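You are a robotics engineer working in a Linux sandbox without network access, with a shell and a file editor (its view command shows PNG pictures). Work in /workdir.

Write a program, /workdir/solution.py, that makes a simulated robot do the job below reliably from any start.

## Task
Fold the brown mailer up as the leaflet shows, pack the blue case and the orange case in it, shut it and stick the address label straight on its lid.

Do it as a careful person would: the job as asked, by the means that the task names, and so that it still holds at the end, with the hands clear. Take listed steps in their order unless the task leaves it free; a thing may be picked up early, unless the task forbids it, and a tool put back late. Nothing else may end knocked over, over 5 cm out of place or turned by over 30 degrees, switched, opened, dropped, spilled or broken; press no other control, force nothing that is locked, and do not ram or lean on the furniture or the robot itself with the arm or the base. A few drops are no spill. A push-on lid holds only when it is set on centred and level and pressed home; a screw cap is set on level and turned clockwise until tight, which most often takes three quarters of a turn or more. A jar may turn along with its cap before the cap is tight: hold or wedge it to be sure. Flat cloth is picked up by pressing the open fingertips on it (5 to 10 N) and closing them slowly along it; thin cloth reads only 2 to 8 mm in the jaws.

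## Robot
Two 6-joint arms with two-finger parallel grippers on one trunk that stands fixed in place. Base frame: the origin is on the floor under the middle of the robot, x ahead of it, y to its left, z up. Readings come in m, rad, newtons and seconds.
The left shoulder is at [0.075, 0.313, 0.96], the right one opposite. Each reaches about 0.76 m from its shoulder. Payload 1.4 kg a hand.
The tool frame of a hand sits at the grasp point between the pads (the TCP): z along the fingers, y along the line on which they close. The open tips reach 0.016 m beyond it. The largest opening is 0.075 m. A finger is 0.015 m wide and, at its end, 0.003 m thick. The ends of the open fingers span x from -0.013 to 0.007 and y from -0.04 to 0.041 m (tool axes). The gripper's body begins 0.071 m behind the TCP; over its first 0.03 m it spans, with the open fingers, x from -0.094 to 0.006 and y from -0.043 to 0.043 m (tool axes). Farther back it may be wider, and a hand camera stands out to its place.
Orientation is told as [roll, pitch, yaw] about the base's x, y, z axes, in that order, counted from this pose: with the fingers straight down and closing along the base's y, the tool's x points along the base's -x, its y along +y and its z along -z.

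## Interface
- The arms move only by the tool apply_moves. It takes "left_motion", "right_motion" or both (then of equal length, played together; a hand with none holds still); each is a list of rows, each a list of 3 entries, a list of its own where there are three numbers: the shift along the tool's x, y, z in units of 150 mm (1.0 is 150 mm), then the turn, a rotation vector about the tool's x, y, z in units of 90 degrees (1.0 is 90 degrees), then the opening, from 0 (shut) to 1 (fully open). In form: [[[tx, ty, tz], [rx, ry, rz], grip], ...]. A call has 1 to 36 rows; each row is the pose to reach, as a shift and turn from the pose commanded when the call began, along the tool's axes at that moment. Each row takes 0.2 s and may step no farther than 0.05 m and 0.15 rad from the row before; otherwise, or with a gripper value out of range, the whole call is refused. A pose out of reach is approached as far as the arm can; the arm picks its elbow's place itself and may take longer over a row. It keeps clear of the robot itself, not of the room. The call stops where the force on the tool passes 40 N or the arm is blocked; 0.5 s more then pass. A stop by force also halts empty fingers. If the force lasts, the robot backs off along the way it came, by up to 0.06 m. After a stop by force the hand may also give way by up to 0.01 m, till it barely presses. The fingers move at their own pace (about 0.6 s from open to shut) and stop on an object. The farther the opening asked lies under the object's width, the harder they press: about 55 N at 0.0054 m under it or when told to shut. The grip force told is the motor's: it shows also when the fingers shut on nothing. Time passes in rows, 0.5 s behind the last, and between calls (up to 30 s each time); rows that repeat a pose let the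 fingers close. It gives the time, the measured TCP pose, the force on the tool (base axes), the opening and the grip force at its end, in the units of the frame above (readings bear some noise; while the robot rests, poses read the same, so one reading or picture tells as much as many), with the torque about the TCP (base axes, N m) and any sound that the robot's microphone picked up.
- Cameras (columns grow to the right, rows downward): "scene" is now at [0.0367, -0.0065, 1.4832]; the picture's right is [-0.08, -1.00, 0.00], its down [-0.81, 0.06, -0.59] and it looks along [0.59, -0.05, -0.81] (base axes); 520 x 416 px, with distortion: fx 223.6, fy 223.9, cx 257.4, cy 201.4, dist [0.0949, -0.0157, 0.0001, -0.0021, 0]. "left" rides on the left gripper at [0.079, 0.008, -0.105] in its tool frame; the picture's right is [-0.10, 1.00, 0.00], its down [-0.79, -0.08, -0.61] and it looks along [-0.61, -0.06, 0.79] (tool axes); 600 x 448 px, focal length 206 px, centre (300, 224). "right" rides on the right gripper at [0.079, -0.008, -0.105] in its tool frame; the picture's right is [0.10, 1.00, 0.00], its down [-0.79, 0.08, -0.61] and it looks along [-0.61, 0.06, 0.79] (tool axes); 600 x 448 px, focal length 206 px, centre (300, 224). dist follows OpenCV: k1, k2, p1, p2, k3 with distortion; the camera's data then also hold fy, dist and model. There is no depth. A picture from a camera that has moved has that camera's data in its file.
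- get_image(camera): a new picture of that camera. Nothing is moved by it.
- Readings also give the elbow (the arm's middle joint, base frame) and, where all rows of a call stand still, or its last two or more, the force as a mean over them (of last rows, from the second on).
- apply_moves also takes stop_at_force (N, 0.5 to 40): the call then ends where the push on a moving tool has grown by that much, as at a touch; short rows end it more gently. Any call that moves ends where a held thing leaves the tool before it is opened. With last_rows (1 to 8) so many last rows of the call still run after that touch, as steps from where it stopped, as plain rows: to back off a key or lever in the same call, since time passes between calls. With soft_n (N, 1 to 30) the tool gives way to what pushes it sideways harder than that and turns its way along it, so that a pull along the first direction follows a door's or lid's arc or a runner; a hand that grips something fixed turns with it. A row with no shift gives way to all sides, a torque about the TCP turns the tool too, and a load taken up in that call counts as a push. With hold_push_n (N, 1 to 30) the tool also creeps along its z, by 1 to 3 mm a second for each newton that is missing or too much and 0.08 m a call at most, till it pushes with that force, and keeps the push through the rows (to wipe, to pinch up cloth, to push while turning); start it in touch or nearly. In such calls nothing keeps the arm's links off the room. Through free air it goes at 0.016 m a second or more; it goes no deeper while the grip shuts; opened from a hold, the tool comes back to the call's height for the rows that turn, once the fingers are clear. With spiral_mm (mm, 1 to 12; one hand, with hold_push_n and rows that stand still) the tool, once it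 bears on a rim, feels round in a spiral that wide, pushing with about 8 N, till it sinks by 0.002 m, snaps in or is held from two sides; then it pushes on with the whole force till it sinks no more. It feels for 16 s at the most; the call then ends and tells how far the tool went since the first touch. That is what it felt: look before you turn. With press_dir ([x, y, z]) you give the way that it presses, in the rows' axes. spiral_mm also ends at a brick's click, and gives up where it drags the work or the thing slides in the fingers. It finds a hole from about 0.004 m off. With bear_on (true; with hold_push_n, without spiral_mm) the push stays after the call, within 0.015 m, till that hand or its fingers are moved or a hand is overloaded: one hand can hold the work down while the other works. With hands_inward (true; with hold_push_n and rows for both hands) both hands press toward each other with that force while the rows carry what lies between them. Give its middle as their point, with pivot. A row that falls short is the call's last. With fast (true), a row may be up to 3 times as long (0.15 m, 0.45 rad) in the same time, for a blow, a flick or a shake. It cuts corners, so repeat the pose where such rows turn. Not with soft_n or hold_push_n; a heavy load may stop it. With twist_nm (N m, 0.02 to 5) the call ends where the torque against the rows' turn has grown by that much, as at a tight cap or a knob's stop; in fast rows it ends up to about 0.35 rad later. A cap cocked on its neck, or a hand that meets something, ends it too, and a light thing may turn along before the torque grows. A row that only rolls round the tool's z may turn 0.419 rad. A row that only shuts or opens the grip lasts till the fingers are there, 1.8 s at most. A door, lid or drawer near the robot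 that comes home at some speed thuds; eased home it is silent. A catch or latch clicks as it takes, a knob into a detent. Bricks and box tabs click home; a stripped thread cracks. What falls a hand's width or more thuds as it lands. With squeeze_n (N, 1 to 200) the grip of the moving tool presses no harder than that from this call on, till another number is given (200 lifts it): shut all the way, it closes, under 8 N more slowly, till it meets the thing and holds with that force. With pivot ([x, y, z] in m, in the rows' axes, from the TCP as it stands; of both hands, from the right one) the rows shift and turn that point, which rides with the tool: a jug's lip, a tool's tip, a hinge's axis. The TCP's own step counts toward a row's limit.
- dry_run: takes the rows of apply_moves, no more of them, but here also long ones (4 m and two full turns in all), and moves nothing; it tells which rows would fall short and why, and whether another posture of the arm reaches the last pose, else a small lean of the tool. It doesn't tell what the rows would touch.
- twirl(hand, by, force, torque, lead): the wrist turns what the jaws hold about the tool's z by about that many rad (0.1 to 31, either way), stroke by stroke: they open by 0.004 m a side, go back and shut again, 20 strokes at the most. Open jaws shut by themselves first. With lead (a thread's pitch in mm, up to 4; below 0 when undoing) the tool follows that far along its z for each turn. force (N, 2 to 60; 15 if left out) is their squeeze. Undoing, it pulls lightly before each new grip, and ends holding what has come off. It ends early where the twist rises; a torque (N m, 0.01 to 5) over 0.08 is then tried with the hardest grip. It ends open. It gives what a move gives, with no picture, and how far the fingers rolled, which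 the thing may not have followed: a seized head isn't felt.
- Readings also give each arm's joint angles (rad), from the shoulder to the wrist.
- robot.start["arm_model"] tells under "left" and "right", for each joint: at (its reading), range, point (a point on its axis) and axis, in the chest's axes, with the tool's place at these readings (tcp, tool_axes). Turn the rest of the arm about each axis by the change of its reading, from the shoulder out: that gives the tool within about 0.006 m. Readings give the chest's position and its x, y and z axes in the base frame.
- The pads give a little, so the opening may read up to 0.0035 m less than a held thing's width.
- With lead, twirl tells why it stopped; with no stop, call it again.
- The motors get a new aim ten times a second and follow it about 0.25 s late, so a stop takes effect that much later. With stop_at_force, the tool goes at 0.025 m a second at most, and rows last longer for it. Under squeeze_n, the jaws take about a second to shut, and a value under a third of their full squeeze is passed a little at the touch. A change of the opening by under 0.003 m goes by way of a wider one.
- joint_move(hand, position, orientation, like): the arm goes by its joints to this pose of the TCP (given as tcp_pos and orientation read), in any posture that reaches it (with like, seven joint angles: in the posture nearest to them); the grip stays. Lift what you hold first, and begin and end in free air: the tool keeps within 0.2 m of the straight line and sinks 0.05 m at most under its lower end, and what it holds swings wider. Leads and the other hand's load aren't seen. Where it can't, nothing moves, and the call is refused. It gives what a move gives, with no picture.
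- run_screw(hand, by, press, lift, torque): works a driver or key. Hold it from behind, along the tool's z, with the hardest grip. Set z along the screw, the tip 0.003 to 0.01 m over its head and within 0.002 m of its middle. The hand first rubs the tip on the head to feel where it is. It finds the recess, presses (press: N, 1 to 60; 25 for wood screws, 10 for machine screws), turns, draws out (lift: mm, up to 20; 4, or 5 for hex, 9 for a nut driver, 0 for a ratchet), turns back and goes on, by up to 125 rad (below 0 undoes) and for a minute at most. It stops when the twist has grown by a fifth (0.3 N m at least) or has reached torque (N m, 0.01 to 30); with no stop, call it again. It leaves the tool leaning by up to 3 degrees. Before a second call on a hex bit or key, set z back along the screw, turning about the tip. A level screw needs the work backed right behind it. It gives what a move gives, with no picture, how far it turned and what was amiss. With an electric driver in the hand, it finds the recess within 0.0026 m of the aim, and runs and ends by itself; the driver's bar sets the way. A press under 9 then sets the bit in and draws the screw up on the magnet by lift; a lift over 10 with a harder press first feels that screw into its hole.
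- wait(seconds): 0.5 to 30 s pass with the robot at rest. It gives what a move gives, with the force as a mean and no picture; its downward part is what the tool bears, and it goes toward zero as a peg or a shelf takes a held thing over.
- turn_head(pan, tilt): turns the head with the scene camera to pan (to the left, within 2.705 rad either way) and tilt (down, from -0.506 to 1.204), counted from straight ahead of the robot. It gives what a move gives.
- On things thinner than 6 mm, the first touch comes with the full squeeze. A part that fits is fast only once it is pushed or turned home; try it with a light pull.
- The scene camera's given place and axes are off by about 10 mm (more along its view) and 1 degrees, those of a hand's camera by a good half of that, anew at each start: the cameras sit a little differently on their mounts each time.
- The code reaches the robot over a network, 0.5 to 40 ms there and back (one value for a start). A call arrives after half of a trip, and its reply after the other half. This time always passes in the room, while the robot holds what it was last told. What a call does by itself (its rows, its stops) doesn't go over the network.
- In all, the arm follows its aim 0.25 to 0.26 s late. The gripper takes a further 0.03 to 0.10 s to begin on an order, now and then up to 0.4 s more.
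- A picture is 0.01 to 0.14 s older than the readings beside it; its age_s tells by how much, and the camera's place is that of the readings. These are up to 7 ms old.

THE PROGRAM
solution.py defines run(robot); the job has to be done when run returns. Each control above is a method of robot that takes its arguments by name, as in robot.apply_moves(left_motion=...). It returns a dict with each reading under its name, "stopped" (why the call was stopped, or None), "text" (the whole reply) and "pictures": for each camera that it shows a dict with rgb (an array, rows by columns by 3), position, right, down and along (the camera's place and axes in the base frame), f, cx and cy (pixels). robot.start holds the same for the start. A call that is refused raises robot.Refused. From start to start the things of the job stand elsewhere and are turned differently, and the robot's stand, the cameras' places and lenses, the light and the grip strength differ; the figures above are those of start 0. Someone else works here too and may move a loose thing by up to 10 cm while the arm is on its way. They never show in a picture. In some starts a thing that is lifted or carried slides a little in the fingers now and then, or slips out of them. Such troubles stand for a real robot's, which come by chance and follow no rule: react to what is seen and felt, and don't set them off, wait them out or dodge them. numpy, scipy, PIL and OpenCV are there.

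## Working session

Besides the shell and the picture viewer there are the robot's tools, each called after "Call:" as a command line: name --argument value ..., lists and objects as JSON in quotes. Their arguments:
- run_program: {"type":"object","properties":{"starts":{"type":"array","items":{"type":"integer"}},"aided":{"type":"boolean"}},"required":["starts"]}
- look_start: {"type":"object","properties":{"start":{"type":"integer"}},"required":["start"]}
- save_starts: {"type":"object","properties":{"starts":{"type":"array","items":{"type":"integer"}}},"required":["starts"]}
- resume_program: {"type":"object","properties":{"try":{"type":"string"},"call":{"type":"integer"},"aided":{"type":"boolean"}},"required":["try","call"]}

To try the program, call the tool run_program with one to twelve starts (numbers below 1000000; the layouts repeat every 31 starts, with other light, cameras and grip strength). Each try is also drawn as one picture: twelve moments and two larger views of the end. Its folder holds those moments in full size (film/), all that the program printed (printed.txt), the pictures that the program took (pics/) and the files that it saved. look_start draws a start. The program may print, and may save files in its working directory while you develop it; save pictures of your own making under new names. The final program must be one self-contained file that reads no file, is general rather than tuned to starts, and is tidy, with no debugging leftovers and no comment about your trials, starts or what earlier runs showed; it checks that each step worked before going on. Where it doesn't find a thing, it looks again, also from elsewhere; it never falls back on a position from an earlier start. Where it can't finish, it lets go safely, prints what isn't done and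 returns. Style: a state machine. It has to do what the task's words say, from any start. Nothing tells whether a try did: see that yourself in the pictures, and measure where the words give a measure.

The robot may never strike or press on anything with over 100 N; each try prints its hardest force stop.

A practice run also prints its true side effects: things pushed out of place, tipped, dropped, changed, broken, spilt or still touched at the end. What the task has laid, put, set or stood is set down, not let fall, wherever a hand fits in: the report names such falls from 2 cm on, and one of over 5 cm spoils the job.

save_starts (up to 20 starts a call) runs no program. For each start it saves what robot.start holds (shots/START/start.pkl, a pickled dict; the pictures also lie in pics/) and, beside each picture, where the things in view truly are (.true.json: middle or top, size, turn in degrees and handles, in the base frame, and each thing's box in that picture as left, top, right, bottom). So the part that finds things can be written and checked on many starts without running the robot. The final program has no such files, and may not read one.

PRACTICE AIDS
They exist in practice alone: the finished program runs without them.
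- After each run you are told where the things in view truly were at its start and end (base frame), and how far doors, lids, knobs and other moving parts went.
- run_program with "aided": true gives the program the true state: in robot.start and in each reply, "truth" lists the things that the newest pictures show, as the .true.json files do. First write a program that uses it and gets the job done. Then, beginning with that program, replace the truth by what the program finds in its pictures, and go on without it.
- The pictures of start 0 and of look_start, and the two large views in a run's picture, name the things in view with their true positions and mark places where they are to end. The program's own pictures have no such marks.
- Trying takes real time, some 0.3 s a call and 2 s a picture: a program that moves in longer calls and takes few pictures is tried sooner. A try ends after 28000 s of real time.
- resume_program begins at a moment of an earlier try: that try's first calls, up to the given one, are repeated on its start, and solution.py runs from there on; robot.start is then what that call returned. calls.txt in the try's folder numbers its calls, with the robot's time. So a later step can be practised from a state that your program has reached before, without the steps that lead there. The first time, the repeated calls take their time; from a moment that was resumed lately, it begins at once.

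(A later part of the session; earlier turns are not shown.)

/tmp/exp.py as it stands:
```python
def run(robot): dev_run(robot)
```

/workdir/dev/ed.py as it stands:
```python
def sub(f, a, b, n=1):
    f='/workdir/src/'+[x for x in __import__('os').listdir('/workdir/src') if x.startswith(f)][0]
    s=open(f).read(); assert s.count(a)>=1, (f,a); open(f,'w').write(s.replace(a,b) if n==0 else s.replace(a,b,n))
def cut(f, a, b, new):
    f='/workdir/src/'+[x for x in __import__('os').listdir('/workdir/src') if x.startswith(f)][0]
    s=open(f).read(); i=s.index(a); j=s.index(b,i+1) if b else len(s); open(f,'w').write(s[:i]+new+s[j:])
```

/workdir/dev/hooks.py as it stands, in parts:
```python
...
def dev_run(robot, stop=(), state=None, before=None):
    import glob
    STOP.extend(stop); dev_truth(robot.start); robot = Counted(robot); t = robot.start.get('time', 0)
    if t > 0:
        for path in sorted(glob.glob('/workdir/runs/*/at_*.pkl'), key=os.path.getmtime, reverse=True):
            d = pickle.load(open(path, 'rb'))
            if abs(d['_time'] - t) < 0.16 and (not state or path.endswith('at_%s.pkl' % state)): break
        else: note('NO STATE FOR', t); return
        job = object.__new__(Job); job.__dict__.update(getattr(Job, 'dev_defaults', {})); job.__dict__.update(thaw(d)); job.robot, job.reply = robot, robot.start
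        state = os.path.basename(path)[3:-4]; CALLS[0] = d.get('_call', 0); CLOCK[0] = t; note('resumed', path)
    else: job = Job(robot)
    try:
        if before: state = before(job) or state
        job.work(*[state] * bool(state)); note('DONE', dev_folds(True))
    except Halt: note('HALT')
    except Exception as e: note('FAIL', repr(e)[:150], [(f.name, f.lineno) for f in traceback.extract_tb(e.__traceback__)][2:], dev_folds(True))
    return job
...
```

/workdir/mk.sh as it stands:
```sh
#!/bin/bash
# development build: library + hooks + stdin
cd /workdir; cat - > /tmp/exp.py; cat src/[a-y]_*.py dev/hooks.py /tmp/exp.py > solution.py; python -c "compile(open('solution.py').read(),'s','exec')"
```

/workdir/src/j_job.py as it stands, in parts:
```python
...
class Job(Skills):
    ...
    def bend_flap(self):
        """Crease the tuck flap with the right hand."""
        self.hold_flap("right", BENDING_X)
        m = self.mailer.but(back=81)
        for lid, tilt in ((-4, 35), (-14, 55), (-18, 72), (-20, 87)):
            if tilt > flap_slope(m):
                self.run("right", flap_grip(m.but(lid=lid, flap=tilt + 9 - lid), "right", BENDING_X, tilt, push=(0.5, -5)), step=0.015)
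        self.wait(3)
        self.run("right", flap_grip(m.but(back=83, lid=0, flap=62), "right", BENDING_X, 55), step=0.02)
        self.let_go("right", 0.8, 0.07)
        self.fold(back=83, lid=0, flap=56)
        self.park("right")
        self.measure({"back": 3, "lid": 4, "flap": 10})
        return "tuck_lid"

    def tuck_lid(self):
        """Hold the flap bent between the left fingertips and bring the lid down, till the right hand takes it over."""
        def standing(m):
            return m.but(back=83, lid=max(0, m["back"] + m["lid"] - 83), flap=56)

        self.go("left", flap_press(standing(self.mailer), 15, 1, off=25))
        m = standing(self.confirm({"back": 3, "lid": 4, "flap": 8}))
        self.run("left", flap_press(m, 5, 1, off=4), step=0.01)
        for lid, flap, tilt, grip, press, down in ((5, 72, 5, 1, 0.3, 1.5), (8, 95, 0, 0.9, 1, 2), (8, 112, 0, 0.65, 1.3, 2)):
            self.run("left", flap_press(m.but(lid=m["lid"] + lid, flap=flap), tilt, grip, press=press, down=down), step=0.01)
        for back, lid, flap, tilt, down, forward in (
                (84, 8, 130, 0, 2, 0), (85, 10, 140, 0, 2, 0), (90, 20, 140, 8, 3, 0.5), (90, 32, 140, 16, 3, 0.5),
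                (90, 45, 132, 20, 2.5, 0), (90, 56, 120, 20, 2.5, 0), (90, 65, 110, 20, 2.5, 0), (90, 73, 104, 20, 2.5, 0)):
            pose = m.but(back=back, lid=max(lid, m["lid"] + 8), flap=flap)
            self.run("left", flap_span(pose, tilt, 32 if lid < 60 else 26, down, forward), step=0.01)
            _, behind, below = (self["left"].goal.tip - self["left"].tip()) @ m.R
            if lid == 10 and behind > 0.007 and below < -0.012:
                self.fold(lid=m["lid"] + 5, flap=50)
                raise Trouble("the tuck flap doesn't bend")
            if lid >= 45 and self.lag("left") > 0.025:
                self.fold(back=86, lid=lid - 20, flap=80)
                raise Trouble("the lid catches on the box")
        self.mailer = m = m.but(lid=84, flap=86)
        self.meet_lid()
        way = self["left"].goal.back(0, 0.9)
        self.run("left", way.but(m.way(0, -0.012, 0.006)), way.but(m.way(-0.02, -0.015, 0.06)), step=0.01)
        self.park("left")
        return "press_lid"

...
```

```bash
cd /workdir && ./l 9 | grep -v "\.follow\|\.overbend\|axes\|\.ease" | cut -c1-170
```

```text
/workdir/runs/103_start9
 600 resumed /workdir/runs/101_start9/at_fold_wings.pkl
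 600 STATE fold_wings #340 at <x 457 y 90 yaw -78 plate 0 front 82 z 0 roll 0 pitch 0 back 84 lid -0> lfe 89 li 95 lo 89 lt 85 cpu 1
 600   fit n355/0.89 m -5 1 -0 0d back 84() lid -0() flap 1() lw 1(1) rw 1()
 604   .go l(-57 42 209) lag(-0 -1 -3) g59.7 back 83 lbe 89 rt 80 | m -5 1 -0 0d
 604   fit n325/0.85 m -5 1 -0 0d back 84(83) lid 0(1) flap 1(1)
 605   .hold_flap l(-24 64 164) lag(1 -1 -2) g59.7  | m -5 1 -0 0d
 606   .shut l(-23 51 164) lag(2 4 1) g12.6 flap 3 lid 10 | m -5 1 -0 0d
 608   .shut l(-24 48 162) lag(1 1 -1) g2.1 flap 15 | m -4 6 -0 0d
 608   .hold_flap l(-24 47 162) lag(1 0 -1) g2.1  | m -4 6 -0 0d
 608   fit n316/0.90 m -4 1 -0 0d back 84(84) lid 11(10) flap 15(15)
 615   .go r(97 72 114) lag(1 -1 -5) g0.3 rbe 89 rfe 89 ri 100 ro 90 | m -4 1 -0 0d
 636   .let_go l(-25 46 164) lag(-1 4 0) g59.7 back 85 flap 5 lid 1 | m -3 2 -0 1d
 637   .let_go l(-64 24 217) lag(-2 3 -2) g59.7  | m -3 2 -0 1d
 640   fit n386/0.93 m -4 1 -0 1d back 84(85) lid 2(1) flap 7(5) lw 4(1) rw 98(100)
 645   fit n346/0.91 m -4 1 -0 1d back 84(85) lid 2(1) flap 6(5)
 647   .hold_flap r(26 59 156) lag(1 1 -9) g60.0  | m -4 1 -0 1d
 648   .shut r(24 49 158) lag(-1 3 -6) g12.9 lid 8 | m -4 1 -0 1d
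 649   .shut r(25 47 156) lag(-0 1 -7) g2.3 flap 16 | m -4 4 -0 1d
 650   .hold_flap r(25 46 155) lag(-0 0 -8) g2.3  | m -4 4 -0 1d
 650   fit n326/0.87 m -4 1 -0 0d back 84(85) lid 10(9) flap 18(16)
 676   .let_go r(24 45 159) lag(-1 2 -4) g60.6 flap 5 lid 1 | m -5 6 -0 -1d
 677   .let_go r(69 23 204) lag(-4 -2 -7) g60.6  | m -5 6 -0 -1d
 682   fit n398/0.89 m -5 1 -0 1d back 84(86) lid 2(1) flap 13(5) lw 100(99) rw 97(100)
 682 STATE bend_flap #393 at <x 470 y 92 yaw -79 plate 0 front 82 z 0 roll 0 pitch 0 back 84 lid 2 flap 13> back 86 flap 5 front 82 lbe 89 lfe 89 li 95 lo 89 lt 84 lw 99 
 687   fit n337/0.84 m -5 1 -0 1d back 83(86) lid 2(1) flap 16(5)
 688   .hold_flap r(-9 61 155) lag(-3 -1 -10) g60.4  | m -5 1 -0 1d
 690   .shut r(-8 53 154) lag(-2 -2 -9) g2.8 flap 18 lid 6 | m -4 3 -0 1d
 691   .hold_flap r(-8 52 153) lag(-2 -3 -10) g2.3  | m -4 3 -0 1d
 692   .bend_flap r(-7 68 152) lag(-1 -5 -7) g2.3 flap 41 lid -0 | m -4 4 2 1d t2
 694   .bend_flap r(-8 84 147) lag(-2 -2 -4) g2.3 back 83 flap 70 | m -3 4 7 2d t8
 695   .bend_flap r(-8 90 144) lag(-2 -0 -1) g2.3 flap 88 lid 3 | m -3 5 10 2d t12
 696   .bend_flap r(-9 91 142) lag(-3 -1 1) g2.3 flap 96 lid 21 | m -3 10 19 3d t23
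 701   .bend_flap r(-7 60 155) lag(-1 2 -4) g2.3 flap 58 lid 5 | m -3 6 -0 2d
 703   .let_go r(-7 60 154) lag(-1 2 -4) g59.7 flap 54 | m -3 6 -0 2d
 704   .let_go r(43 19 179) lag(0 2 -8) g59.7  | m -3 6 -0 2d
 709   fit n400/0.87 m -4 1 -0 0d back 84(82) lid 4(6) flap 57(54)
 709 STATE tuck_lid #409 at <x 475 y 92 yaw -77 plate 0 front 82 z 0 roll 0 pitch 0 back 84 lid 4 flap 57> back 82 flap 54 front 82 lbe 89 lfe 89 li 95 lo 89 lt 84 lw 99 
 713   fit n383/0.88 m -4 1 -0 0d back 83(82) lid 6(6) flap 57(54)
 714   .tuck_lid l(-14 70 179) lag(-2 2 -2) g74.8  | m -4 1 -0 0d
 715   .tuck_lid l(-14 55 165) lag(-2 3 -2) g74.8 flap 65 lid 16 | m -4 1 -0 0d
 717   .tuck_lid l(-16 41 144) lag(-4 -0 -3) g67.9 flap 89 lid 22 | m -4 1 -0 0d
 718   .tuck_lid l(-15 36 139) lag(-3 1 3) g48.3 flap 105 | m -4 1 -0 0d
 719   .tuck_lid l(-13 32 136) lag(-1 -1 8) g27.7 flap 117 lid 15 | m -4 1 -0 0d
 720    >> stopped in row 1 (left hand): the held thing left the tool; the commanded pose is now the measured one
 722   .tuck_lid l(-11 32 137) lag(1 -1 13) g23.5 lid 18 | m -4 3 -0 -1d
 722   .tuck_lid l(-11 14 127) lag(1 -2 9) g23.6 lid 32 | m -4 3 -0 -1d
 723   .tuck_lid l(-14 -7 105) lag(-2 -11 -5) g27.2 flap 104 lid 57 | m -4 9 -0 -3d
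 724   .tuck_lid l(-14 -15 91) lag(-2 -8 -6) g29.0 flap 95 lid 68 | m -4 9 -0 -4d
 726   .tuck_lid l(-12 -20 83) lag(-0 -4 -1) g39.9 flap 86 lid 72 | m -4 10 -0 -4d
 727   .tuck_lid l(-12 -21 80) lag(-0 3 2) g37.0 lid 75 | m -4 10 -0 -4d
 728   .tuck_lid l(-13 -18 67) lag(-1 6 1) g45.0 lid 82 | m -4 10 -0 -4d
 734   .meet_lid r(45 -18 71) lag(-0 -1 -4) g0.0 lid 88 | m -4 10 -0 -4d
 736   .tuck_lid l(-33 -36 125) lag(-1 3 -1) g67.7  | m -5 -1 -0 -1d
 740 STATE press_lid #428 at <x 475 y 92 yaw -77 plate 0 front 82 z 0 roll 0 pitch 0 back 83 lid 84 flap 86> back 83 flap 86 front 82 lbe 89 lfe 89 li 95 lo 89 lt 84 lw 9
 741   .press_lid r(48 -19 55) lag(3 -1 -1) g0.0 flap 79 lid 99 | m -5 -1 -0 -1d
 742   .press_lid r(47 -24 55) lag(2 3 -1) g0.0  | m -5 -1 -0 -1d
 755   .lift_off r(49 -26 106) lag(4 1 -1) g0.0  | m -5 -1 -0 -1d
 760 STATE check_lid #434 at <x 475 y 92 yaw -77 plate 0 front 88 z 0 roll 0 pitch 0 back 90 lid 90 flap 90> back 85 flap 81 front 82 lbe 89 lfe 90 li 95 lo 89 lt 84 lw 9
 760   fit n324/0.86 m -4 1 -0 0d back 86(85)
 760 peer room 30
 764   fit n206/0.80 m -6 2 -0 0d z 0() back 86(85) lid 93(97)
 769 STATE take_label #438 at <x 472 y 93 yaw -78 plate 0 front 88 z 0 roll 0 pitch 0 back 90 lid 90 flap 90> back 85 flap 81 front 82 lbe 89 lfe 90 li 95 lo 89 lt 84 lw 
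 769 label filled 0.37 0.89 <x 431 y -244 z 75 yaw -67> n58/1.00 sd 0.7 0.6 1.6
 769 label hold (0, 1) 52 room 20
 774 label <x 431 y -244 z 75 yaw -67> <x 430 y -242 z 75 yaw -66> n48/0.96 sd 1.0 0.8 1.6
 774 belief-truth  brow -0 -4 -0.2 addr -4 -3 -0.6
 775   .take_label r(324 -132 74) lag(0 1 -2) g38.0  | m -4 1 -0 0d
 777   .shut r(324 -131 88) lag(1 -3 3) g0.1  | m -4 1 -0 0d
 781   .take_label r(321 -120 151) lag(0 -0 1) g0.5  | m -4 1 -0 0d
 781 STATE stick_label #444 at <x 472 y 93 yaw -78 plate 0 front 88 z 0 roll 0 pitch 0 back 90 lid 90 flap 90> back 85 flap 81 front 82 lbe 89 lfe 90 li 95 lo 89 lt 84 lw
 781   fit n314/0.85 m -4 0 -0 0d
 785 peer room 30
 790   fit n95/0.81 m -5 -2 -0 1d
 790 held label <x 489 y 78 z 98 yaw -78 pitch -30> <x 488 y 78 z 97 yaw -78 pitch -31> n46/0.98 sd 1.3 1.0 2.4 1.8 3.1 {'name': 'address label', 'centre': [0.491, 0.083,
 792   .stick_labe r(18 -10 86) lag(-0 -2 -1) g0.5  | m -5 -2 -0 1d
 795   .stick_labe r(20 -14 64) lag(1 -0 2) g0.5  | m -5 -2 -0 1d
 804   .stick_labe l(17 29 57) lag(-1 -1 -1) g0.0  | m -5 -2 -0 1d
 805   .stick_labe r(20 -15 65) lag(2 -1 -2) g12.3  | m -5 -2 -0 1d
 808   .stick_labe r(20 -49 78) lag(2 0 -2) g12.3  | m -5 -2 -0 1d
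 816   .stick_labe l(17 -0 57) lag(-1 24 -1) g0.0 back 91 flap 88 lid 91 | m -5 -2 -0 1d
 818   .lift_off l(19 -27 108) lag(1 -3 -0) g0.0  | m -5 -2 -0 1d
 822 STATE smooth_label #459 at <x 475 y 93 yaw -79 plate 0 front 88 z 0 roll 0 pitch 0 back 90 lid 90 flap 90> back 91 flap 88 front 82 lbe 89 lfe 90 li 95 lo 90 lt 84 l
 822   fit n281/0.79 m -4 3 -0 0d
 822 peer room 30
 829   fit n107/0.76 m -5 3 -0 1d
 829 stuck label 0.92 <x 483 y 72 z 58 yaw -80> n58/1.00 sd 0.6 0.6 1.4 [21.7 11.6 58. ] -1.706
 829 true label [22.7 10.5 56. ] turn -1.000 tilt 3 [0.796, 0.798]
 834   .smooth_lab l(5 36 57) lag(-2 -0 -1) g0.2  | m -5 3 -0 1d
 835   .smooth_lab l(6 33 68) lag(-2 -3 -4) g0.2  | m -5 3 -0 1d
 838   .smooth_lab l(36 33 57) lag(-2 -2 -1) g0.2  | m -5 3 -0 1d
 839   .smooth_lab l(36 32 68) lag(-1 -3 -4) g0.2  | m -5 3 -0 1d
 842   .smooth_lab l(34 -13 56) lag(-2 -0 -2) g0.2  | m -5 3 -0 1d
 844   .smooth_lab l(35 -14 69) lag(-1 -1 -3) g0.2  | m -5 3 -0 1d
 846   .smooth_lab l(3 -14 56) lag(-3 -2 -2) g0.2  | m -5 3 -0 1d
 847   .smooth_lab l(5 -12 70) lag(-1 0 -2) g0.2  | m -5 3 -0 1d
 849   .lift_off l(7 -11 99) lag(0 1 -3) g0.2  | m -5 3 -0 1d
 853 true label [22.7 10.5 55. ] turn -1.000 tilt 3 [0.794, 0.798]
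 853 STATE check_lid #474 at <x 468 y 91 yaw -79 plate 0 front 88 z 0 roll 0 pitch 0 back 90 lid 90 flap 90> back 91 flap 88 front 82 lbe 89 lfe 90 li 95 lo 90 lt 84 lw 9
 853   fit n290/0.76 m -5 1 -0 0d back 92(91)
 853 peer room 30
 858   fit n193/0.63 m -7 6 -0 4d z 0() back 91(91) lid 89(91)
 862 DONE back 91 flap 88 front 82 lbe 89 lfe 90 li 95 lo 90 lt 84 lw 99 lid 91 rbe 89 rfe 90 ri 100 ro 90 rt 79 rw 100
```

```bash
cd /workdir && python - <<'E'
exec(open('/workdir/dev/ed.py').read())
sub('j','push=(0.5, -5)), step=0.015)','push=(0.7, -2.5)), step=0.015)')
E
./mk.sh <<'E'
def run(robot): dev_run(robot, stop=['check_lid'])
E
grep -n "^39[0-4] " runs/103_start9/calls.txt; head -3 runs/103_start9/calls.txt
```

```text
390:390 676.2 s apply_moves
391:391 677.3 s apply_moves
392:392 681.8 s apply_moves
393:393 681.9 s get_image
394:394 686.8 s apply_moves
1 1.1 s turn_head
2 5.1 s apply_moves
3 7.2 s apply_moves
```

Call:
resume_program --try "103_start9" --call 393 --aided true

```text
start 9: the program ran to its end; ended at 682 s after 0 calls; force stops 0; side effects: none; picture: runs/104_start9/film.png
truly, at the start (base frame, m): brown mailer middle [0.457, 0.099, 0.741], turned 145.0 degrees; blue case middle [0.371, 0.362, 0.748], turned 110.0 degrees; brown mailer inside top [0.455, 0.095, 0.743], turned 145.0 degrees; orange case middle [0.615, 0.362, 0.748], turned -58.0 degrees; address label middle [0.435, -0.241, 0.815], turned -66.0 degrees; brown mailer right lid wing middle [0.294, 0.026, 0.741], turned to 0.0 degrees (shut 90.0, open 0.0); brown mailer right front ear middle [0.418, 0.219, 0.741], turned to -0.0 degrees (shut 90.0, open 0.0); brown mailer right inner wall middle [0.317, 0.197, 0.741], turned to -0.0 degrees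 (shut 90.0, open 0.0); brown mailer right wall top middle [0.341, 0.18, 0.741], turned to -0.0 degrees (shut 90.0, open 0.0); brown mailer tuck flap middle [0.328, -0.085, 0.741], turned to -0.0 degrees (shut 90.0, open 0.0); brown mailer right outer wall middle [0.366, 0.162, 0.741], turned to -0.0 degrees (shut 90.0, open 0.0); brown mailer lid middle [0.37, -0.026, 0.741], turned to -0.0 degrees (shut 90.0, open 0.0); brown mailer right back ear middle [0.331, 0.095, 0.741], turned to 0.0 degrees (shut 90.0, open 0.0); brown mailer back wall middle [0.413, 0.035, 0.741], turned to -0.0 degrees (shut 90.0, open 0.0); brown mailer front wall middle [0.501, 0.161, 0.741], turned to 0.0 degrees (shut 90.0, open 0.0); brown mailer left lid wing middle [0.445, -0.079, 0.741], turned to 0.0 degrees (shut 90.0, open 0.0)
truly, at the end (base frame, m): brown mailer middle [0.47, 0.097, 0.741], turned -78.0 degrees; blue case middle [0.475, 0.066, 0.751], turned 101.0 degrees; brown mailer inside top [0.474, 0.097, 0.743], turned -78.0 degrees; orange case middle [0.464, 0.129, 0.751], turned -78.0 degrees; address label middle [0.435, -0.241, 0.815], turned -66.0 degrees; yellow lead middle [0.313, 0.562, 0.743]; green lead middle [0.397, 0.562, 0.743]; label feeder middle [0.479, -0.222, 0.777], turned -66.0 degrees; brown mailer left lid wing middle [0.492, 0.172, 0.846], turned to 99.1 degrees (shut 90.0, open 0.0); green knurled adaptor middle [0.46, -0.625, 0.767], turned -90.0 degrees; brown mailer left wall top middle [0.453, 0.175, 0.797], turned to 84.5 degrees (shut 90.0, open 0.0); brown mailer left front ear middle [0.422, 0.168, 0.77], turned to 89.4 degrees (shut 90.0, open 0.0); yellow plug middle [0.29, 0.688, 0.747], turned 5.0 degrees; yellow plug middle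 [0.336, 0.688, 0.747], turned 1.0 degrees; brown mailer left outer wall middle [0.453, 0.178, 0.769], turned to 89.4 degrees (shut 90.0, open 0.0); green plug middle [0.374, 0.688, 0.747], turned 178.0 degrees
truly, parts that move: brown mailer right lid wing turns from 90 (shut) to 0 (open) degrees: 0 at the start, 0 to 172 on the way, 99.7 at the end; brown mailer right front ear turns from 90 (shut) to 0 (open) degrees: -0 at the start, -0 to 89.4 on the way, 89.4 at the end; brown mailer right inner wall turns from 90 (shut) to 0 (open) degrees: -0 at the start, -0 to 99.7 on the way, 99.7 at the end; brown mailer right wall top turns from 90 (shut) to 0 (open) degrees: -0 at the start, -0 to 79.5 on the way, 79.5 at the end; brown mailer tuck flap turns from 90 (shut) to 0 (open) degrees: -0 at the start, -0 to 16 on the way, 5.2 at the end; brown mailer right outer wall turns from 90 (shut) to 0 (open) degrees: -0 at the start, -0 to 89.5 on the way, 89.5 at the end; brown mailer lid turns from 90 (shut) to 0 (open) degrees: -0 at the start, -0 to 12.6 on the way, 1.4 at the end; brown mailer right back ear turns from 90 (shut) to 0 (open) degrees: 0 at the start, 0 to 89.4 on the way, 89.4 at the end
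```

```bash
cd /workdir && ./l 9 | grep -v "\.follow\|\.overbend\|axes\|\.ease" | cut -c1-130
```

```text
/workdir/runs/104_start9
 682 resumed /workdir/runs/103_start9/at_bend_flap.pkl
 682 STATE bend_flap #393 at <x 470 y 92 yaw -79 plate 0 front 82 z 0 roll 0 pitch 0 back 84 lid 2 flap 13> lfe 89 lo 89 lt 84 lw 
 682 FAIL KeyError('bend_flap') [] lfe 89 lo 89 lt 84 lw 99
```

```bash
cd /workdir && sed -i "s/job.robot, job.reply = robot, robot.start$/job.robot, job.reply = robot, robot.start; job.visits = Counter(job.visits)/" dev/hooks.py && ./mk.sh <<'E'
def run(robot): dev_run(robot, stop=['check_lid'])
E
```

```text
(no output)
```

Call:
resume_program --try "103_start9" --call 393 --aided true

```text
start 9: the program ran to its end; ended at 759 s after 40 calls; force stops 0; side effects: none; picture: runs/105_start9/film.png
truly, at the start (base frame, m): brown mailer middle [0.457, 0.099, 0.741], turned 145.0 degrees; blue case middle [0.371, 0.362, 0.748], turned 110.0 degrees; brown mailer inside top [0.455, 0.095, 0.743], turned 145.0 degrees; orange case middle [0.615, 0.362, 0.748], turned -58.0 degrees; address label middle [0.435, -0.241, 0.815], turned -66.0 degrees; brown mailer right lid wing middle [0.294, 0.026, 0.741], turned to 0.0 degrees (shut 90.0, open 0.0); brown mailer right front ear middle [0.418, 0.219, 0.741], turned to -0.0 degrees (shut 90.0, open 0.0); brown mailer right inner wall middle [0.317, 0.197, 0.741], turned to -0.0 degrees (shut 90.0, open 0.0); brown mailer right wall top middle [0.341, 0.18, 0.741], turned to -0.0 degrees (shut 90.0, open 0.0); brown mailer tuck flap middle [0.328, -0.085, 0.741], turned to -0.0 degrees (shut 90.0, open 0.0); brown mailer right outer wall middle [0.366, 0.162, 0.741],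 turned to -0.0 degrees (shut 90.0, open 0.0); brown mailer lid middle [0.37, -0.026, 0.741], turned to -0.0 degrees (shut 90.0, open 0.0); brown mailer right back ear middle [0.331, 0.095, 0.741], turned to 0.0 degrees (shut 90.0, open 0.0); brown mailer back wall middle [0.413, 0.035, 0.741], turned to -0.0 degrees (shut 90.0, open 0.0); brown mailer front wall middle [0.501, 0.161, 0.741], turned to 0.0 degrees (shut 90.0, open 0.0); brown mailer left lid wing middle [0.445, -0.079, 0.741], turned to 0.0 degrees (shut 90.0, open 0.0)
truly, at the end (base frame, m): brown mailer middle [0.47, 0.096, 0.741], turned -76.0 degrees; blue case middle [0.474, 0.066, 0.751], turned 102.0 degrees; brown mailer inside top [0.474, 0.097, 0.743], turned -76.0 degrees; orange case middle [0.461, 0.128, 0.751], turned -78.0 degrees; address label middle [0.435, -0.241, 0.815], turned -66.0 degrees; yellow lead middle [0.313, 0.562, 0.743]; green lead middle [0.397, 0.562, 0.743]; label feeder middle [0.479, -0.222, 0.777], turned -66.0 degrees; green knurled adaptor middle [0.46, -0.625, 0.767], turned -90.0 degrees; brown mailer left wall top middle [0.451, 0.174, 0.797], turned to 84.4 degrees (shut 90.0, open 0.0); yellow plug middle [0.29, 0.688, 0.747], turned 5.0 degrees; yellow plug middle [0.336, 0.688, 0.747], turned 1.0 degrees; brown mailer left front ear middle [0.42, 0.167, 0.77], turned to 89.5 degrees (shut 90.0, open 0.0); brown mailer left outer wall middle [0.45, 0.178, 0.769], turned to 89.4 degrees (shut 90.0, open 0.0); green plug middle [0.374, 0.688, 0.747], turned 178.0 degrees; brown mailer left inner wall middle [0.452, 0.171, 0.77], turned to 94.8 degrees (shut 90.0, open 0.0)
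truly, parts that move: brown mailer right lid wing turns from 90 (shut) to 0 (open) degrees: 0 at the start, 0 to 99.7 on the way, 99.5 at the end; brown mailer right front ear turns from 90 (shut) to 0 (open) degrees: -0 at the start, -0 to 89.4 on the way, 89.3 at the end; brown mailer right inner wall turns from 90 (shut) to 0 (open) degrees: -0 at the start, -0 to 99.7 on the way, 99.7 at the end; brown mailer right wall top turns from 90 (shut) to 0 (open) degrees: -0 at the start, -0 to 79.5 on the way, 79.4 at the end; brown mailer tuck flap turns from 90 (shut) to 0 (open) degrees: -0 at the start, -0 to 117 on the way, 81.7 at the end; brown mailer right outer wall turns from 90 (shut) to 0 (open) degrees: -0 at the start, -0 to 89.5 on the way, 89.5 at the end; brown mailer lid turns from 90 (shut) to 0 (open) degrees: -0 at the start, -2.2 to 98.4 on the way, 96.5 at the end; brown mailer right back ear turns from 90 (shut) to 0 (open) degrees: 0 at the start, 0 to 0 on the way, 0 at the end
```

```bash
cd /workdir && ./l 9 | grep -v "\.follow\|\.overbend\|axes\|\.ease" | cut -c1-130
```

```text
/workdir/runs/105_start9
 682 resumed /workdir/runs/104_start9/at_bend_flap.pkl
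 682 STATE bend_flap #393 at <x 470 y 92 yaw -79 plate 0 front 82 z 0 roll 0 pitch 0 back 84 lid 2 flap 13> lfe 89 lo 89 lt 84 lw 
 687   .go r(35 40 196) lag(-1 -3 -9) g60.1 back 86 flap 5 front 82 rfe 89 ri 100 ro 90 rt 80 rw 100 | m -5 1 -0 1d
 687   fit n337/0.86 m -5 1 -0 1d back 83(86) lid 2(1) flap 16(5)
 688   .hold_flap r(-8 61 155) lag(-2 -1 -10) g60.1 lbe 89 li 95 | m -5 1 -0 1d
 690   .shut r(-11 52 155) lag(-5 -3 -8) g2.3 flap 18 lid 6 | m -4 5 -0 1d
 691   .hold_flap r(-8 53 154) lag(-2 -3 -9) g2.1  | m -4 5 -0 1d
 692   .bend_flap r(-8 68 154) lag(-2 -5 -5) g2.1 flap 41 lid -1 | m -4 6 2 2d t1
 693   .bend_flap r(-7 84 149) lag(-1 -1 -2) g2.1 back 82 flap 69 | m -3 7 5 2d t5
 695   .bend_flap r(-8 90 146) lag(-2 -0 1) g2.1 flap 90 | m -3 7 7 2d t7
 696   .bend_flap r(-7 92 145) lag(-1 -0 5) g2.1 flap 105 | m -2 8 8 2d t9
 701   .bend_flap r(-8 60 156) lag(-2 2 -2) g2.1 flap 60 lid 4 | m -3 6 -0 1d
 703   .let_go r(-7 59 152) lag(-1 1 -6) g59.7 lid 1 | m -3 6 -0 1d
 704   .let_go r(44 20 181) lag(1 3 -6) g59.7  | m -3 6 -0 1d
 709   fit n418/0.91 m -4 1 -0 0d back 82(82) lid 2(1) flap 56(59)
 709 STATE tuck_lid #409 at <x 475 y 92 yaw -78 plate 0 front 82 z 0 roll 0 pitch 0 back 82 lid 2 flap 56> back 82 flap 59 front 8
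 713   fit n400/0.91 m -4 1 -0 0d back 81(82) lid 4(1) flap 57(59)
 714   .tuck_lid l(-14 79 180) lag(-2 2 -2) g74.6  | m -4 1 -0 0d
 715   .tuck_lid l(-15 64 167) lag(-3 4 -3) g74.6 flap 73 lid 8 | m -4 1 -0 0d
 717   .tuck_lid l(-15 51 147) lag(-3 3 -3) g67.3 flap 97 lid 12 | m -4 1 -0 0d
 718   .tuck_lid l(-15 46 141) lag(-3 5 1) g49.2 flap 112 | m -4 1 -0 0d
 719   .tuck_lid l(-14 41 139) lag(-2 3 9) g28.3 flap 117 lid 8 | m -4 1 -0 0d
 720   .tuck_lid l(-14 39 139) lag(-2 1 13) g24.6 lid 11 | m -4 2 -0 0d
 721   .tuck_lid l(-14 23 136) lag(-2 7 17) g24.5 lid 21 | m -4 2 -0 0d
 722   .tuck_lid l(-11 -5 110) lag(1 -9 -0) g24.5 lid 51 | m -3 5 -0 -1d
 724   .tuck_lid l(-13 -14 95) lag(-1 -6 -2) g27.4 back 84 flap 110 lid 62 | m -3 6 -0 -1d
 726   .tuck_lid l(-13 -23 82) lag(-1 -7 -3) g35.0 flap 88 lid 74 | m -3 7 -0 -1d
 727   .tuck_lid l(-13 -24 77) lag(-1 -0 -1) g37.4  | m -3 7 -0 -1d
 728   .tuck_lid l(-13 -21 65) lag(-1 3 -1) g44.9 lid 83 | m -3 7 -0 -1d
 734   .meet_lid r(46 -19 70) lag(1 -2 -5) g0.1 lid 89 | m -3 7 -0 -1d
 736   .tuck_lid l(-33 -35 126) lag(-1 3 -0) g67.1  | m -5 -4 -0 2d
 740 STATE press_lid #427 at <x 475 y 92 yaw -78 plate 0 front 82 z 0 roll 0 pitch 0 back 83 lid 84 flap 86> back 84 flap 86 front
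 741   .press_lid r(50 -18 55) lag(5 1 -2) g0.1 flap 80 lid 98 | m -5 -4 -0 2d
 742   .press_lid r(50 -22 55) lag(5 5 -2) g0.1  | m -5 -4 -0 2d
 755   .lift_off r(51 -25 100) lag(6 2 -6) g0.1  | m -5 -4 -0 2d
 759 STATE check_lid #433 at <x 475 y 92 yaw -78 plate 0 front 88 z 0 roll 0 pitch 0 back 90 lid 90 flap 90> back 85 flap 82 front
 759 HALT
```

```bash
cd /workdir && python - <<'E'
exec(open('/workdir/dev/ed.py').read())
sub('j','(90, 45, 132, 20, 2.5, 0), (90, 56, 120, 20, 2.5, 0), (90, 65, 110, 20, 2.5, 0)','(90, 45, 136, 20, 2.5, 0), (90, 56, 128, 20, 2.5, 0), (90, 65, 116, 20, 2.5, 0)')
sub('j','(90, 32, 140, 16, 3, 0.5)','(90, 32, 140, 16, 2.5, 0)')
E
./mk.sh <<'E'
def run(robot): dev_run(robot)
E
cp -r src src_bak_2020
```

```text
(no output)
```

Call:
run_program --starts '[23,24,25,27,28,29,30,8,10,17,19,13]' --aided true

```text
start 23: the program ran to its end; ended at 886 s after 463 calls; force stops 0; side effects: none; picture: runs/106_start23/film.png
truly, at the start (base frame, m): brown mailer middle [0.432, -0.004, 0.741], turned -152.0 degrees; blue case middle [0.268, 0.223, 0.748], turned 119.0 degrees; brown mailer inside top [0.434, -0.008, 0.743], turned -152.0 degrees; orange case middle [0.384, 0.299, 0.748], turned -47.0 degrees; address label middle [0.343, -0.311, 0.815], turned -87.0 degrees; brown mailer right inner wall middle [0.281, -0.086, 0.741], turned to -0.0 degrees (shut 90.0, open 0.0); brown mailer right wall top middle [0.307, -0.072, 0.741], turned to -0.0 degrees (shut 90.0, open 0.0); brown mailer right outer wall middle [0.335, -0.057, 0.741], turned to -0.0 degrees (shut 90.0, open 0.0); brown mailer front wall middle [0.396, 0.063, 0.741], turned to 0.0 degrees (shut 90.0, open 0.0); brown mailer right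 front ear middle [0.307, 0.014, 0.741], turned to -0.0 degrees (shut 90.0, open 0.0); brown mailer right back ear middle [0.379, -0.119, 0.741], turned to 0.0 degrees (shut 90.0, open 0.0); brown mailer left front ear middle [0.485, 0.11, 0.741], turned to -0.0 degrees (shut 90.0, open 0.0); brown mailer right lid wing middle [0.424, -0.182, 0.741], turned to 0.0 degrees (shut 90.0, open 0.0); brown mailer back wall middle [0.469, -0.072, 0.741], turned to -0.0 degrees (shut 90.0, open 0.0); brown mailer left outer wall middle [0.53, 0.049, 0.741], turned to -0.0 degrees (shut 90.0, open 0.0); brown mailer left wall top middle [0.557, 0.063, 0.741], turned to -0.0 degrees (shut 90.0, open 0.0)
truly, at the end (base frame, m): brown mailer middle [0.441, 0.061, 0.741], turned -75.0 degrees; address label middle [0.456, 0.043, 0.796], turned -75.0 degrees; label feeder middle [0.391, -0.308, 0.777], turned -87.0 degrees; yellow lead middle [0.263, 0.512, 0.743]; green lead middle [0.347, 0.512, 0.743]; yellow plug middle [0.286, 0.638, 0.747], turned 1.0 degrees; green plug middle [0.324, 0.638, 0.747], turned 178.0 degrees; yellow plug middle [0.24, 0.638, 0.747], turned 5.0 degrees; green plug middle [0.37, 0.638, 0.747], turned 1.0 degrees; green knurled adaptor middle [0.41, -0.675, 0.767], turned -90.0 degrees; brown mailer left wall top middle [0.42, 0.138, 0.797], turned to 82.7 degrees (shut 90.0, open 0.0); brown mailer left front ear middle [0.389, 0.13, 0.77], turned to 89.8 degrees (shut 90.0, open 0.0); brown mailer left outer wall middle [0.419, 0.142, 0.769], turned to 89.5 degrees (shut 90.0, open 0.0); brown mailer left inner wall middle [0.421, 0.135, 0.771], turned to 96.5 degrees (shut 90.0, open 0.0); yellow knurled adaptor middle [0.53, -0.675, 0.767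], turned -90.0 degrees; fittings board middle [0.5, -0.705, 0.748], turned -90.0 degrees
truly, parts that move: brown mailer right inner wall turns from 90 (shut) to 0 (open) degrees: -0 at the start, -0 to 111.8 on the way, 100.3 at the end; brown mailer right wall top turns from 90 (shut) to 0 (open) degrees: -0 at the start, -0 to 87.3 on the way, 78.8 at the end; brown mailer right outer wall turns from 90 (shut) to 0 (open) degrees: -0 at the start, -2.1 to 90.9 on the way, 89.6 at the end; brown mailer front wall turns from 90 (shut) to 0 (open) degrees: 0 at the start, -2.4 to 87.2 on the way, 81.6 at the end; brown mailer right front ear turns from 90 (shut) to 0 (open) degrees: -0 at the start, -0 to 154.2 on the way, 89.6 at the end; brown mailer right back ear turns from 90 (shut) to 0 (open) degrees: 0 at the start, -4.4 to 157.9 on the way, 89.4 at the end; brown mailer left front ear turns from 90 (shut) to 0 (open) degrees: -0 at the start, -1.4 to 156.1 on the way, 89.8 at the end; brown mailer right lid wing turns from 90 (shut) to 0 (open) degrees: 0 at the start, 0 to 172 on the way, 100.2 at the end

start 24: the program ran to its end; ended at 879 s after 478 calls; force stops 0; side effects: none; picture: runs/106_start24/film.png
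truly, at the start (base frame, m): brown mailer middle [0.347, 0.094, 0.741], turned -76.0 degrees; blue case middle [0.533, 0.29, 0.748], turned -140.0 degrees; brown mailer inside top [0.351, 0.095, 0.743], turned -76.0 degrees; orange case middle [0.498, 0.432, 0.748], turned 89.0 degrees; address label middle [0.5, -0.164, 0.815], turned -118.0 degrees; brown mailer right front ear middle [0.298, -0.022, 0.741], turned to -0.0 degrees (shut 90.0, open 0.0); brown mailer right outer wall middle [0.374, -0.013, 0.741], turned to -0.0 degrees (shut 90.0, open 0.0); brown mailer right wall top middle [0.381, -0.043, 0.741], turned to -0.0 degrees (shut 90.0, open 0.0); brown mailer front wall middle [0.273, 0.076, 0.741], turned to 0.0 degrees (shut 90.0, open 0.0); brown mailer right inner wall middle [0.389, -0.072, 0.741], turned to -0.0 degrees (shut 90.0, open 0.0); brown mailer left inner wall middle [0.306, 0.261, 0.741], turned to -0.0 degrees (shut 90.0, open 0.0); brown mailer left wall top middle [0.313, 0.232, 0.741], turned to -0.0 degrees (shut 90.0, open 0.0); brown mailer left outer wall middle [0.32, 0.202, 0.741], turned to -0.0 degrees (shut 90.0, open 0.0); brown mailer right back ear middle [0.445, 0.014, 0.741], turned to 0.0 degrees (shut 90.0, open 0.0); brown mailer left front ear middle [0.249, 0.175, 0.741], turned to -0.0 degrees (shut 90.0, open 0.0); brown mailer left back ear middle [0.396, 0.211, 0.741], turned to 0.0 degrees (shut 90.0, open 0.0)
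truly, at the end (base frame, m): address label middle [0.476, 0.061, 0.797], turned -73.0 degrees; yellow lead middle [0.313, 0.612, 0.743]; green knurled adaptor middle [0.46, -0.575, 0.767], turned -90.0 degrees; green lead middle [0.397, 0.612, 0.743]; brown mailer left wall top middle [0.439, 0.157, 0.797], turned to 81.1 degrees (shut 90.0, open 0.0); brown mailer left front ear middle [0.408, 0.149, 0.77], turned to 89.8 degrees (shut 90.0, open 0.0); brown mailer left outer wall middle [0.438, 0.161, 0.769], turned to 89.5 degrees (shut 90.0, open 0.0); brown mailer left inner wall middle [0.44, 0.154, 0.771], turned to 98.0 degrees (shut 90.0, open 0.0); yellow knurled adaptor middle [0.58, -0.575, 0.767], turned -90.0 degrees; fittings board middle [0.55, -0.605, 0.748], turned -90.0 degrees; yellow plug middle [0.29, 0.738, 0.747], turned 5.0 degrees; yellow plug middle [0.336, 0.738, 0.747], turned 1.0 degrees; label feeder middle [0.542, -0.186, 0.777], turned -118.0 degrees; green plug middle [0.374, 0.738, 0.747], turned 178.0 degrees; brown mailer lid middle [0.459, 0.08, 0.794], turned to 91.4 degrees (shut 90.0, open 0.0); green plug middle [0.42, 0.738, 0.747], turned 1.0 degrees
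truly, parts that move: brown mailer right front ear turns from 90 (shut) to 0 (open) degrees: -0 at the start, -0.8 to 162.3 on the way, 89.8 at the end; brown mailer right outer wall turns from 90 (shut) to 0 (open) degrees: -0 at the start, -1.9 to 91.5 on the way, 89.6 at the end; brown mailer right wall top turns from 90 (shut) to 0 (open) degrees: -0 at the start, -0.1 to 87.2 on the way, 79.7 at the end; brown mailer front wall turns from 90 (shut) to 0 (open) degrees: 0 at the start, -3.1 to 89.4 on the way, 81.5 at the end; brown mailer right inner wall turns from 90 (shut) to 0 (open) degrees: -0 at the start, -0 to 110.9 on the way, 99.4 at the end; brown mailer left inner wall turns from 90 (shut) to 0 (open) degrees: -0 at the start, -2.6 to 111.3 on the way, 98 at the end; brown mailer left wall top turns from 90 (shut) to 0 (open) degrees: -0 at the start, -2.5 to 90.6 on the way, 81.1 at the end; brown mailer left outer wall turns from 90 (shut) to 0 (open) degrees: -0 at the start, -0.7 to 90.5 on the way, 89.5 at the end

start 25: the program ran to its end; ended at 917 s after 501 calls; force stops 0; side effects: none; picture: runs/106_start25/film.png
truly, at the start (base frame, m): brown mailer middle [0.373, 0.093, 0.741], turned -112.0 degrees; blue case middle [0.389, 0.398, 0.748], turned -147.0 degrees; brown mailer inside top [0.376, 0.091, 0.743], turned -112.0 degrees; orange case middle [0.494, 0.328, 0.748], turned 147.0 degrees; address label middle [0.347, -0.169, 0.815], turned -100.0 degrees; brown mailer right front ear middle [0.264, 0.028, 0.741], turned to -0.0 degrees (shut 90.0, open 0.0); brown mailer right wall top middle [0.319, -0.038, 0.741], turned to -0.0 degrees (shut 90.0, open 0.0); brown mailer right outer wall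 middle [0.331, -0.01, 0.741], turned to -0.0 degrees (shut 90.0, open 0.0); brown mailer right inner wall middle [0.308, -0.066, 0.741], turned to -0.0 degrees (shut 90.0, open 0.0); brown mailer front wall middle [0.302, 0.122, 0.741], turned to 0.0 degrees (shut 90.0, open 0.0); brown mailer right back ear middle [0.404, -0.029, 0.741], turned to 0.0 degrees (shut 90.0, open 0.0); brown mailer left front ear middle [0.341, 0.215, 0.741], turned to -0.0 degrees (shut 90.0, open 0.0); label feeder middle [0.394, -0.178, 0.777], turned -100.0 degrees; brown mailer back wall middle [0.444, 0.064, 0.741], turned to -0.0 degrees (shut 90.0, open 0.0); brown mailer left inner wall middle [0.438, 0.252, 0.741], turned to -0.0 degrees (shut 90.0, open 0.0); brown mailer left wall top middle [0.426, 0.224, 0.741], turned to -0.0 degrees (shut 90.0, open 0.0)
truly, at the end (base frame, m): brown mailer middle [0.431, 0.06, 0.741], turned -79.0 degrees; address label middle [0.443, 0.041, 0.796], turned -78.0 degrees; yellow lead middle [0.313, 0.612, 0.743]; green knurled adaptor middle [0.46, -0.575, 0.767], turned -90.0 degrees; green lead middle [0.397, 0.612, 0.743]; label feeder middle [0.394, -0.178, 0.777], turned -100.0 degrees; brown mailer left wall top middle [0.416, 0.139, 0.797], turned to 82.0 degrees (shut 90.0, open 0.0); brown mailer left front ear middle [0.384, 0.133, 0.77], turned to 89.8 degrees (shut 90.0, open 0.0); brown mailer left outer wall middle [0.415, 0.142, 0.769], turned to 89.5 degrees (shut 90.0, open 0.0); brown mailer left inner wall middle [0.416, 0.135, 0.771], turned to 97.1 degrees (shut 90.0, open 0.0); yellow knurled adaptor middle [0.58, -0.575, 0.767], turned -90.0 degrees; yellow plug middle [0.336, 0.738, 0.747], turned 1.0 degrees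; fittings board middle [0.55, -0.605, 0.748], turned -90.0 degrees; green plug middle [0.374, 0.738, 0.747], turned 177.0 degrees; green plug middle [0.42, 0.738, 0.747], turned 1.0 degrees; brown mailer lid middle [0.431, 0.06, 0.794], turned to 91.4 degrees (shut 90.0, open 0.0)
truly, parts that move: brown mailer right front ear turns from 90 (shut) to 0 (open) degrees: -0 at the start, -0 to 157.2 on the way, 89.8 at the end; brown mailer right wall top turns from 90 (shut) to 0 (open) degrees: -0 at the start, -0 to 86.2 on the way, 80 at the end; brown mailer right outer wall turns from 90 (shut) to 0 (open) degrees: -0 at the start, -1.5 to 90.9 on the way, 89.6 at the end; brown mailer right inner wall turns from 90 (shut) to 0 (open) degrees: -0 at the start, -0 to 110.9 on the way, 99.1 at the end; brown mailer front wall turns from 90 (shut) to 0 (open) degrees: 0 at the start, -3.6 to 87 on the way, 81.5 at the end; brown mailer right back ear turns from 90 (shut) to 0 (open) degrees: 0 at the start, -5 to 153.9 on the way, 89.4 at the end; brown mailer left front ear turns from 90 (shut) to 0 (open) degrees: -0 at the start, -1.1 to 160.9 on the way, 89.8 at the end; brown mailer back wall turns from 90 (shut) to 0 (open) degrees: -0 at the start, -0 to 140 on the way, 91.4 at the end

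start 27: the program ran to its end; ended at 860 s after 473 calls; force stops 0; side effects: none; picture: runs/106_start27/film.png
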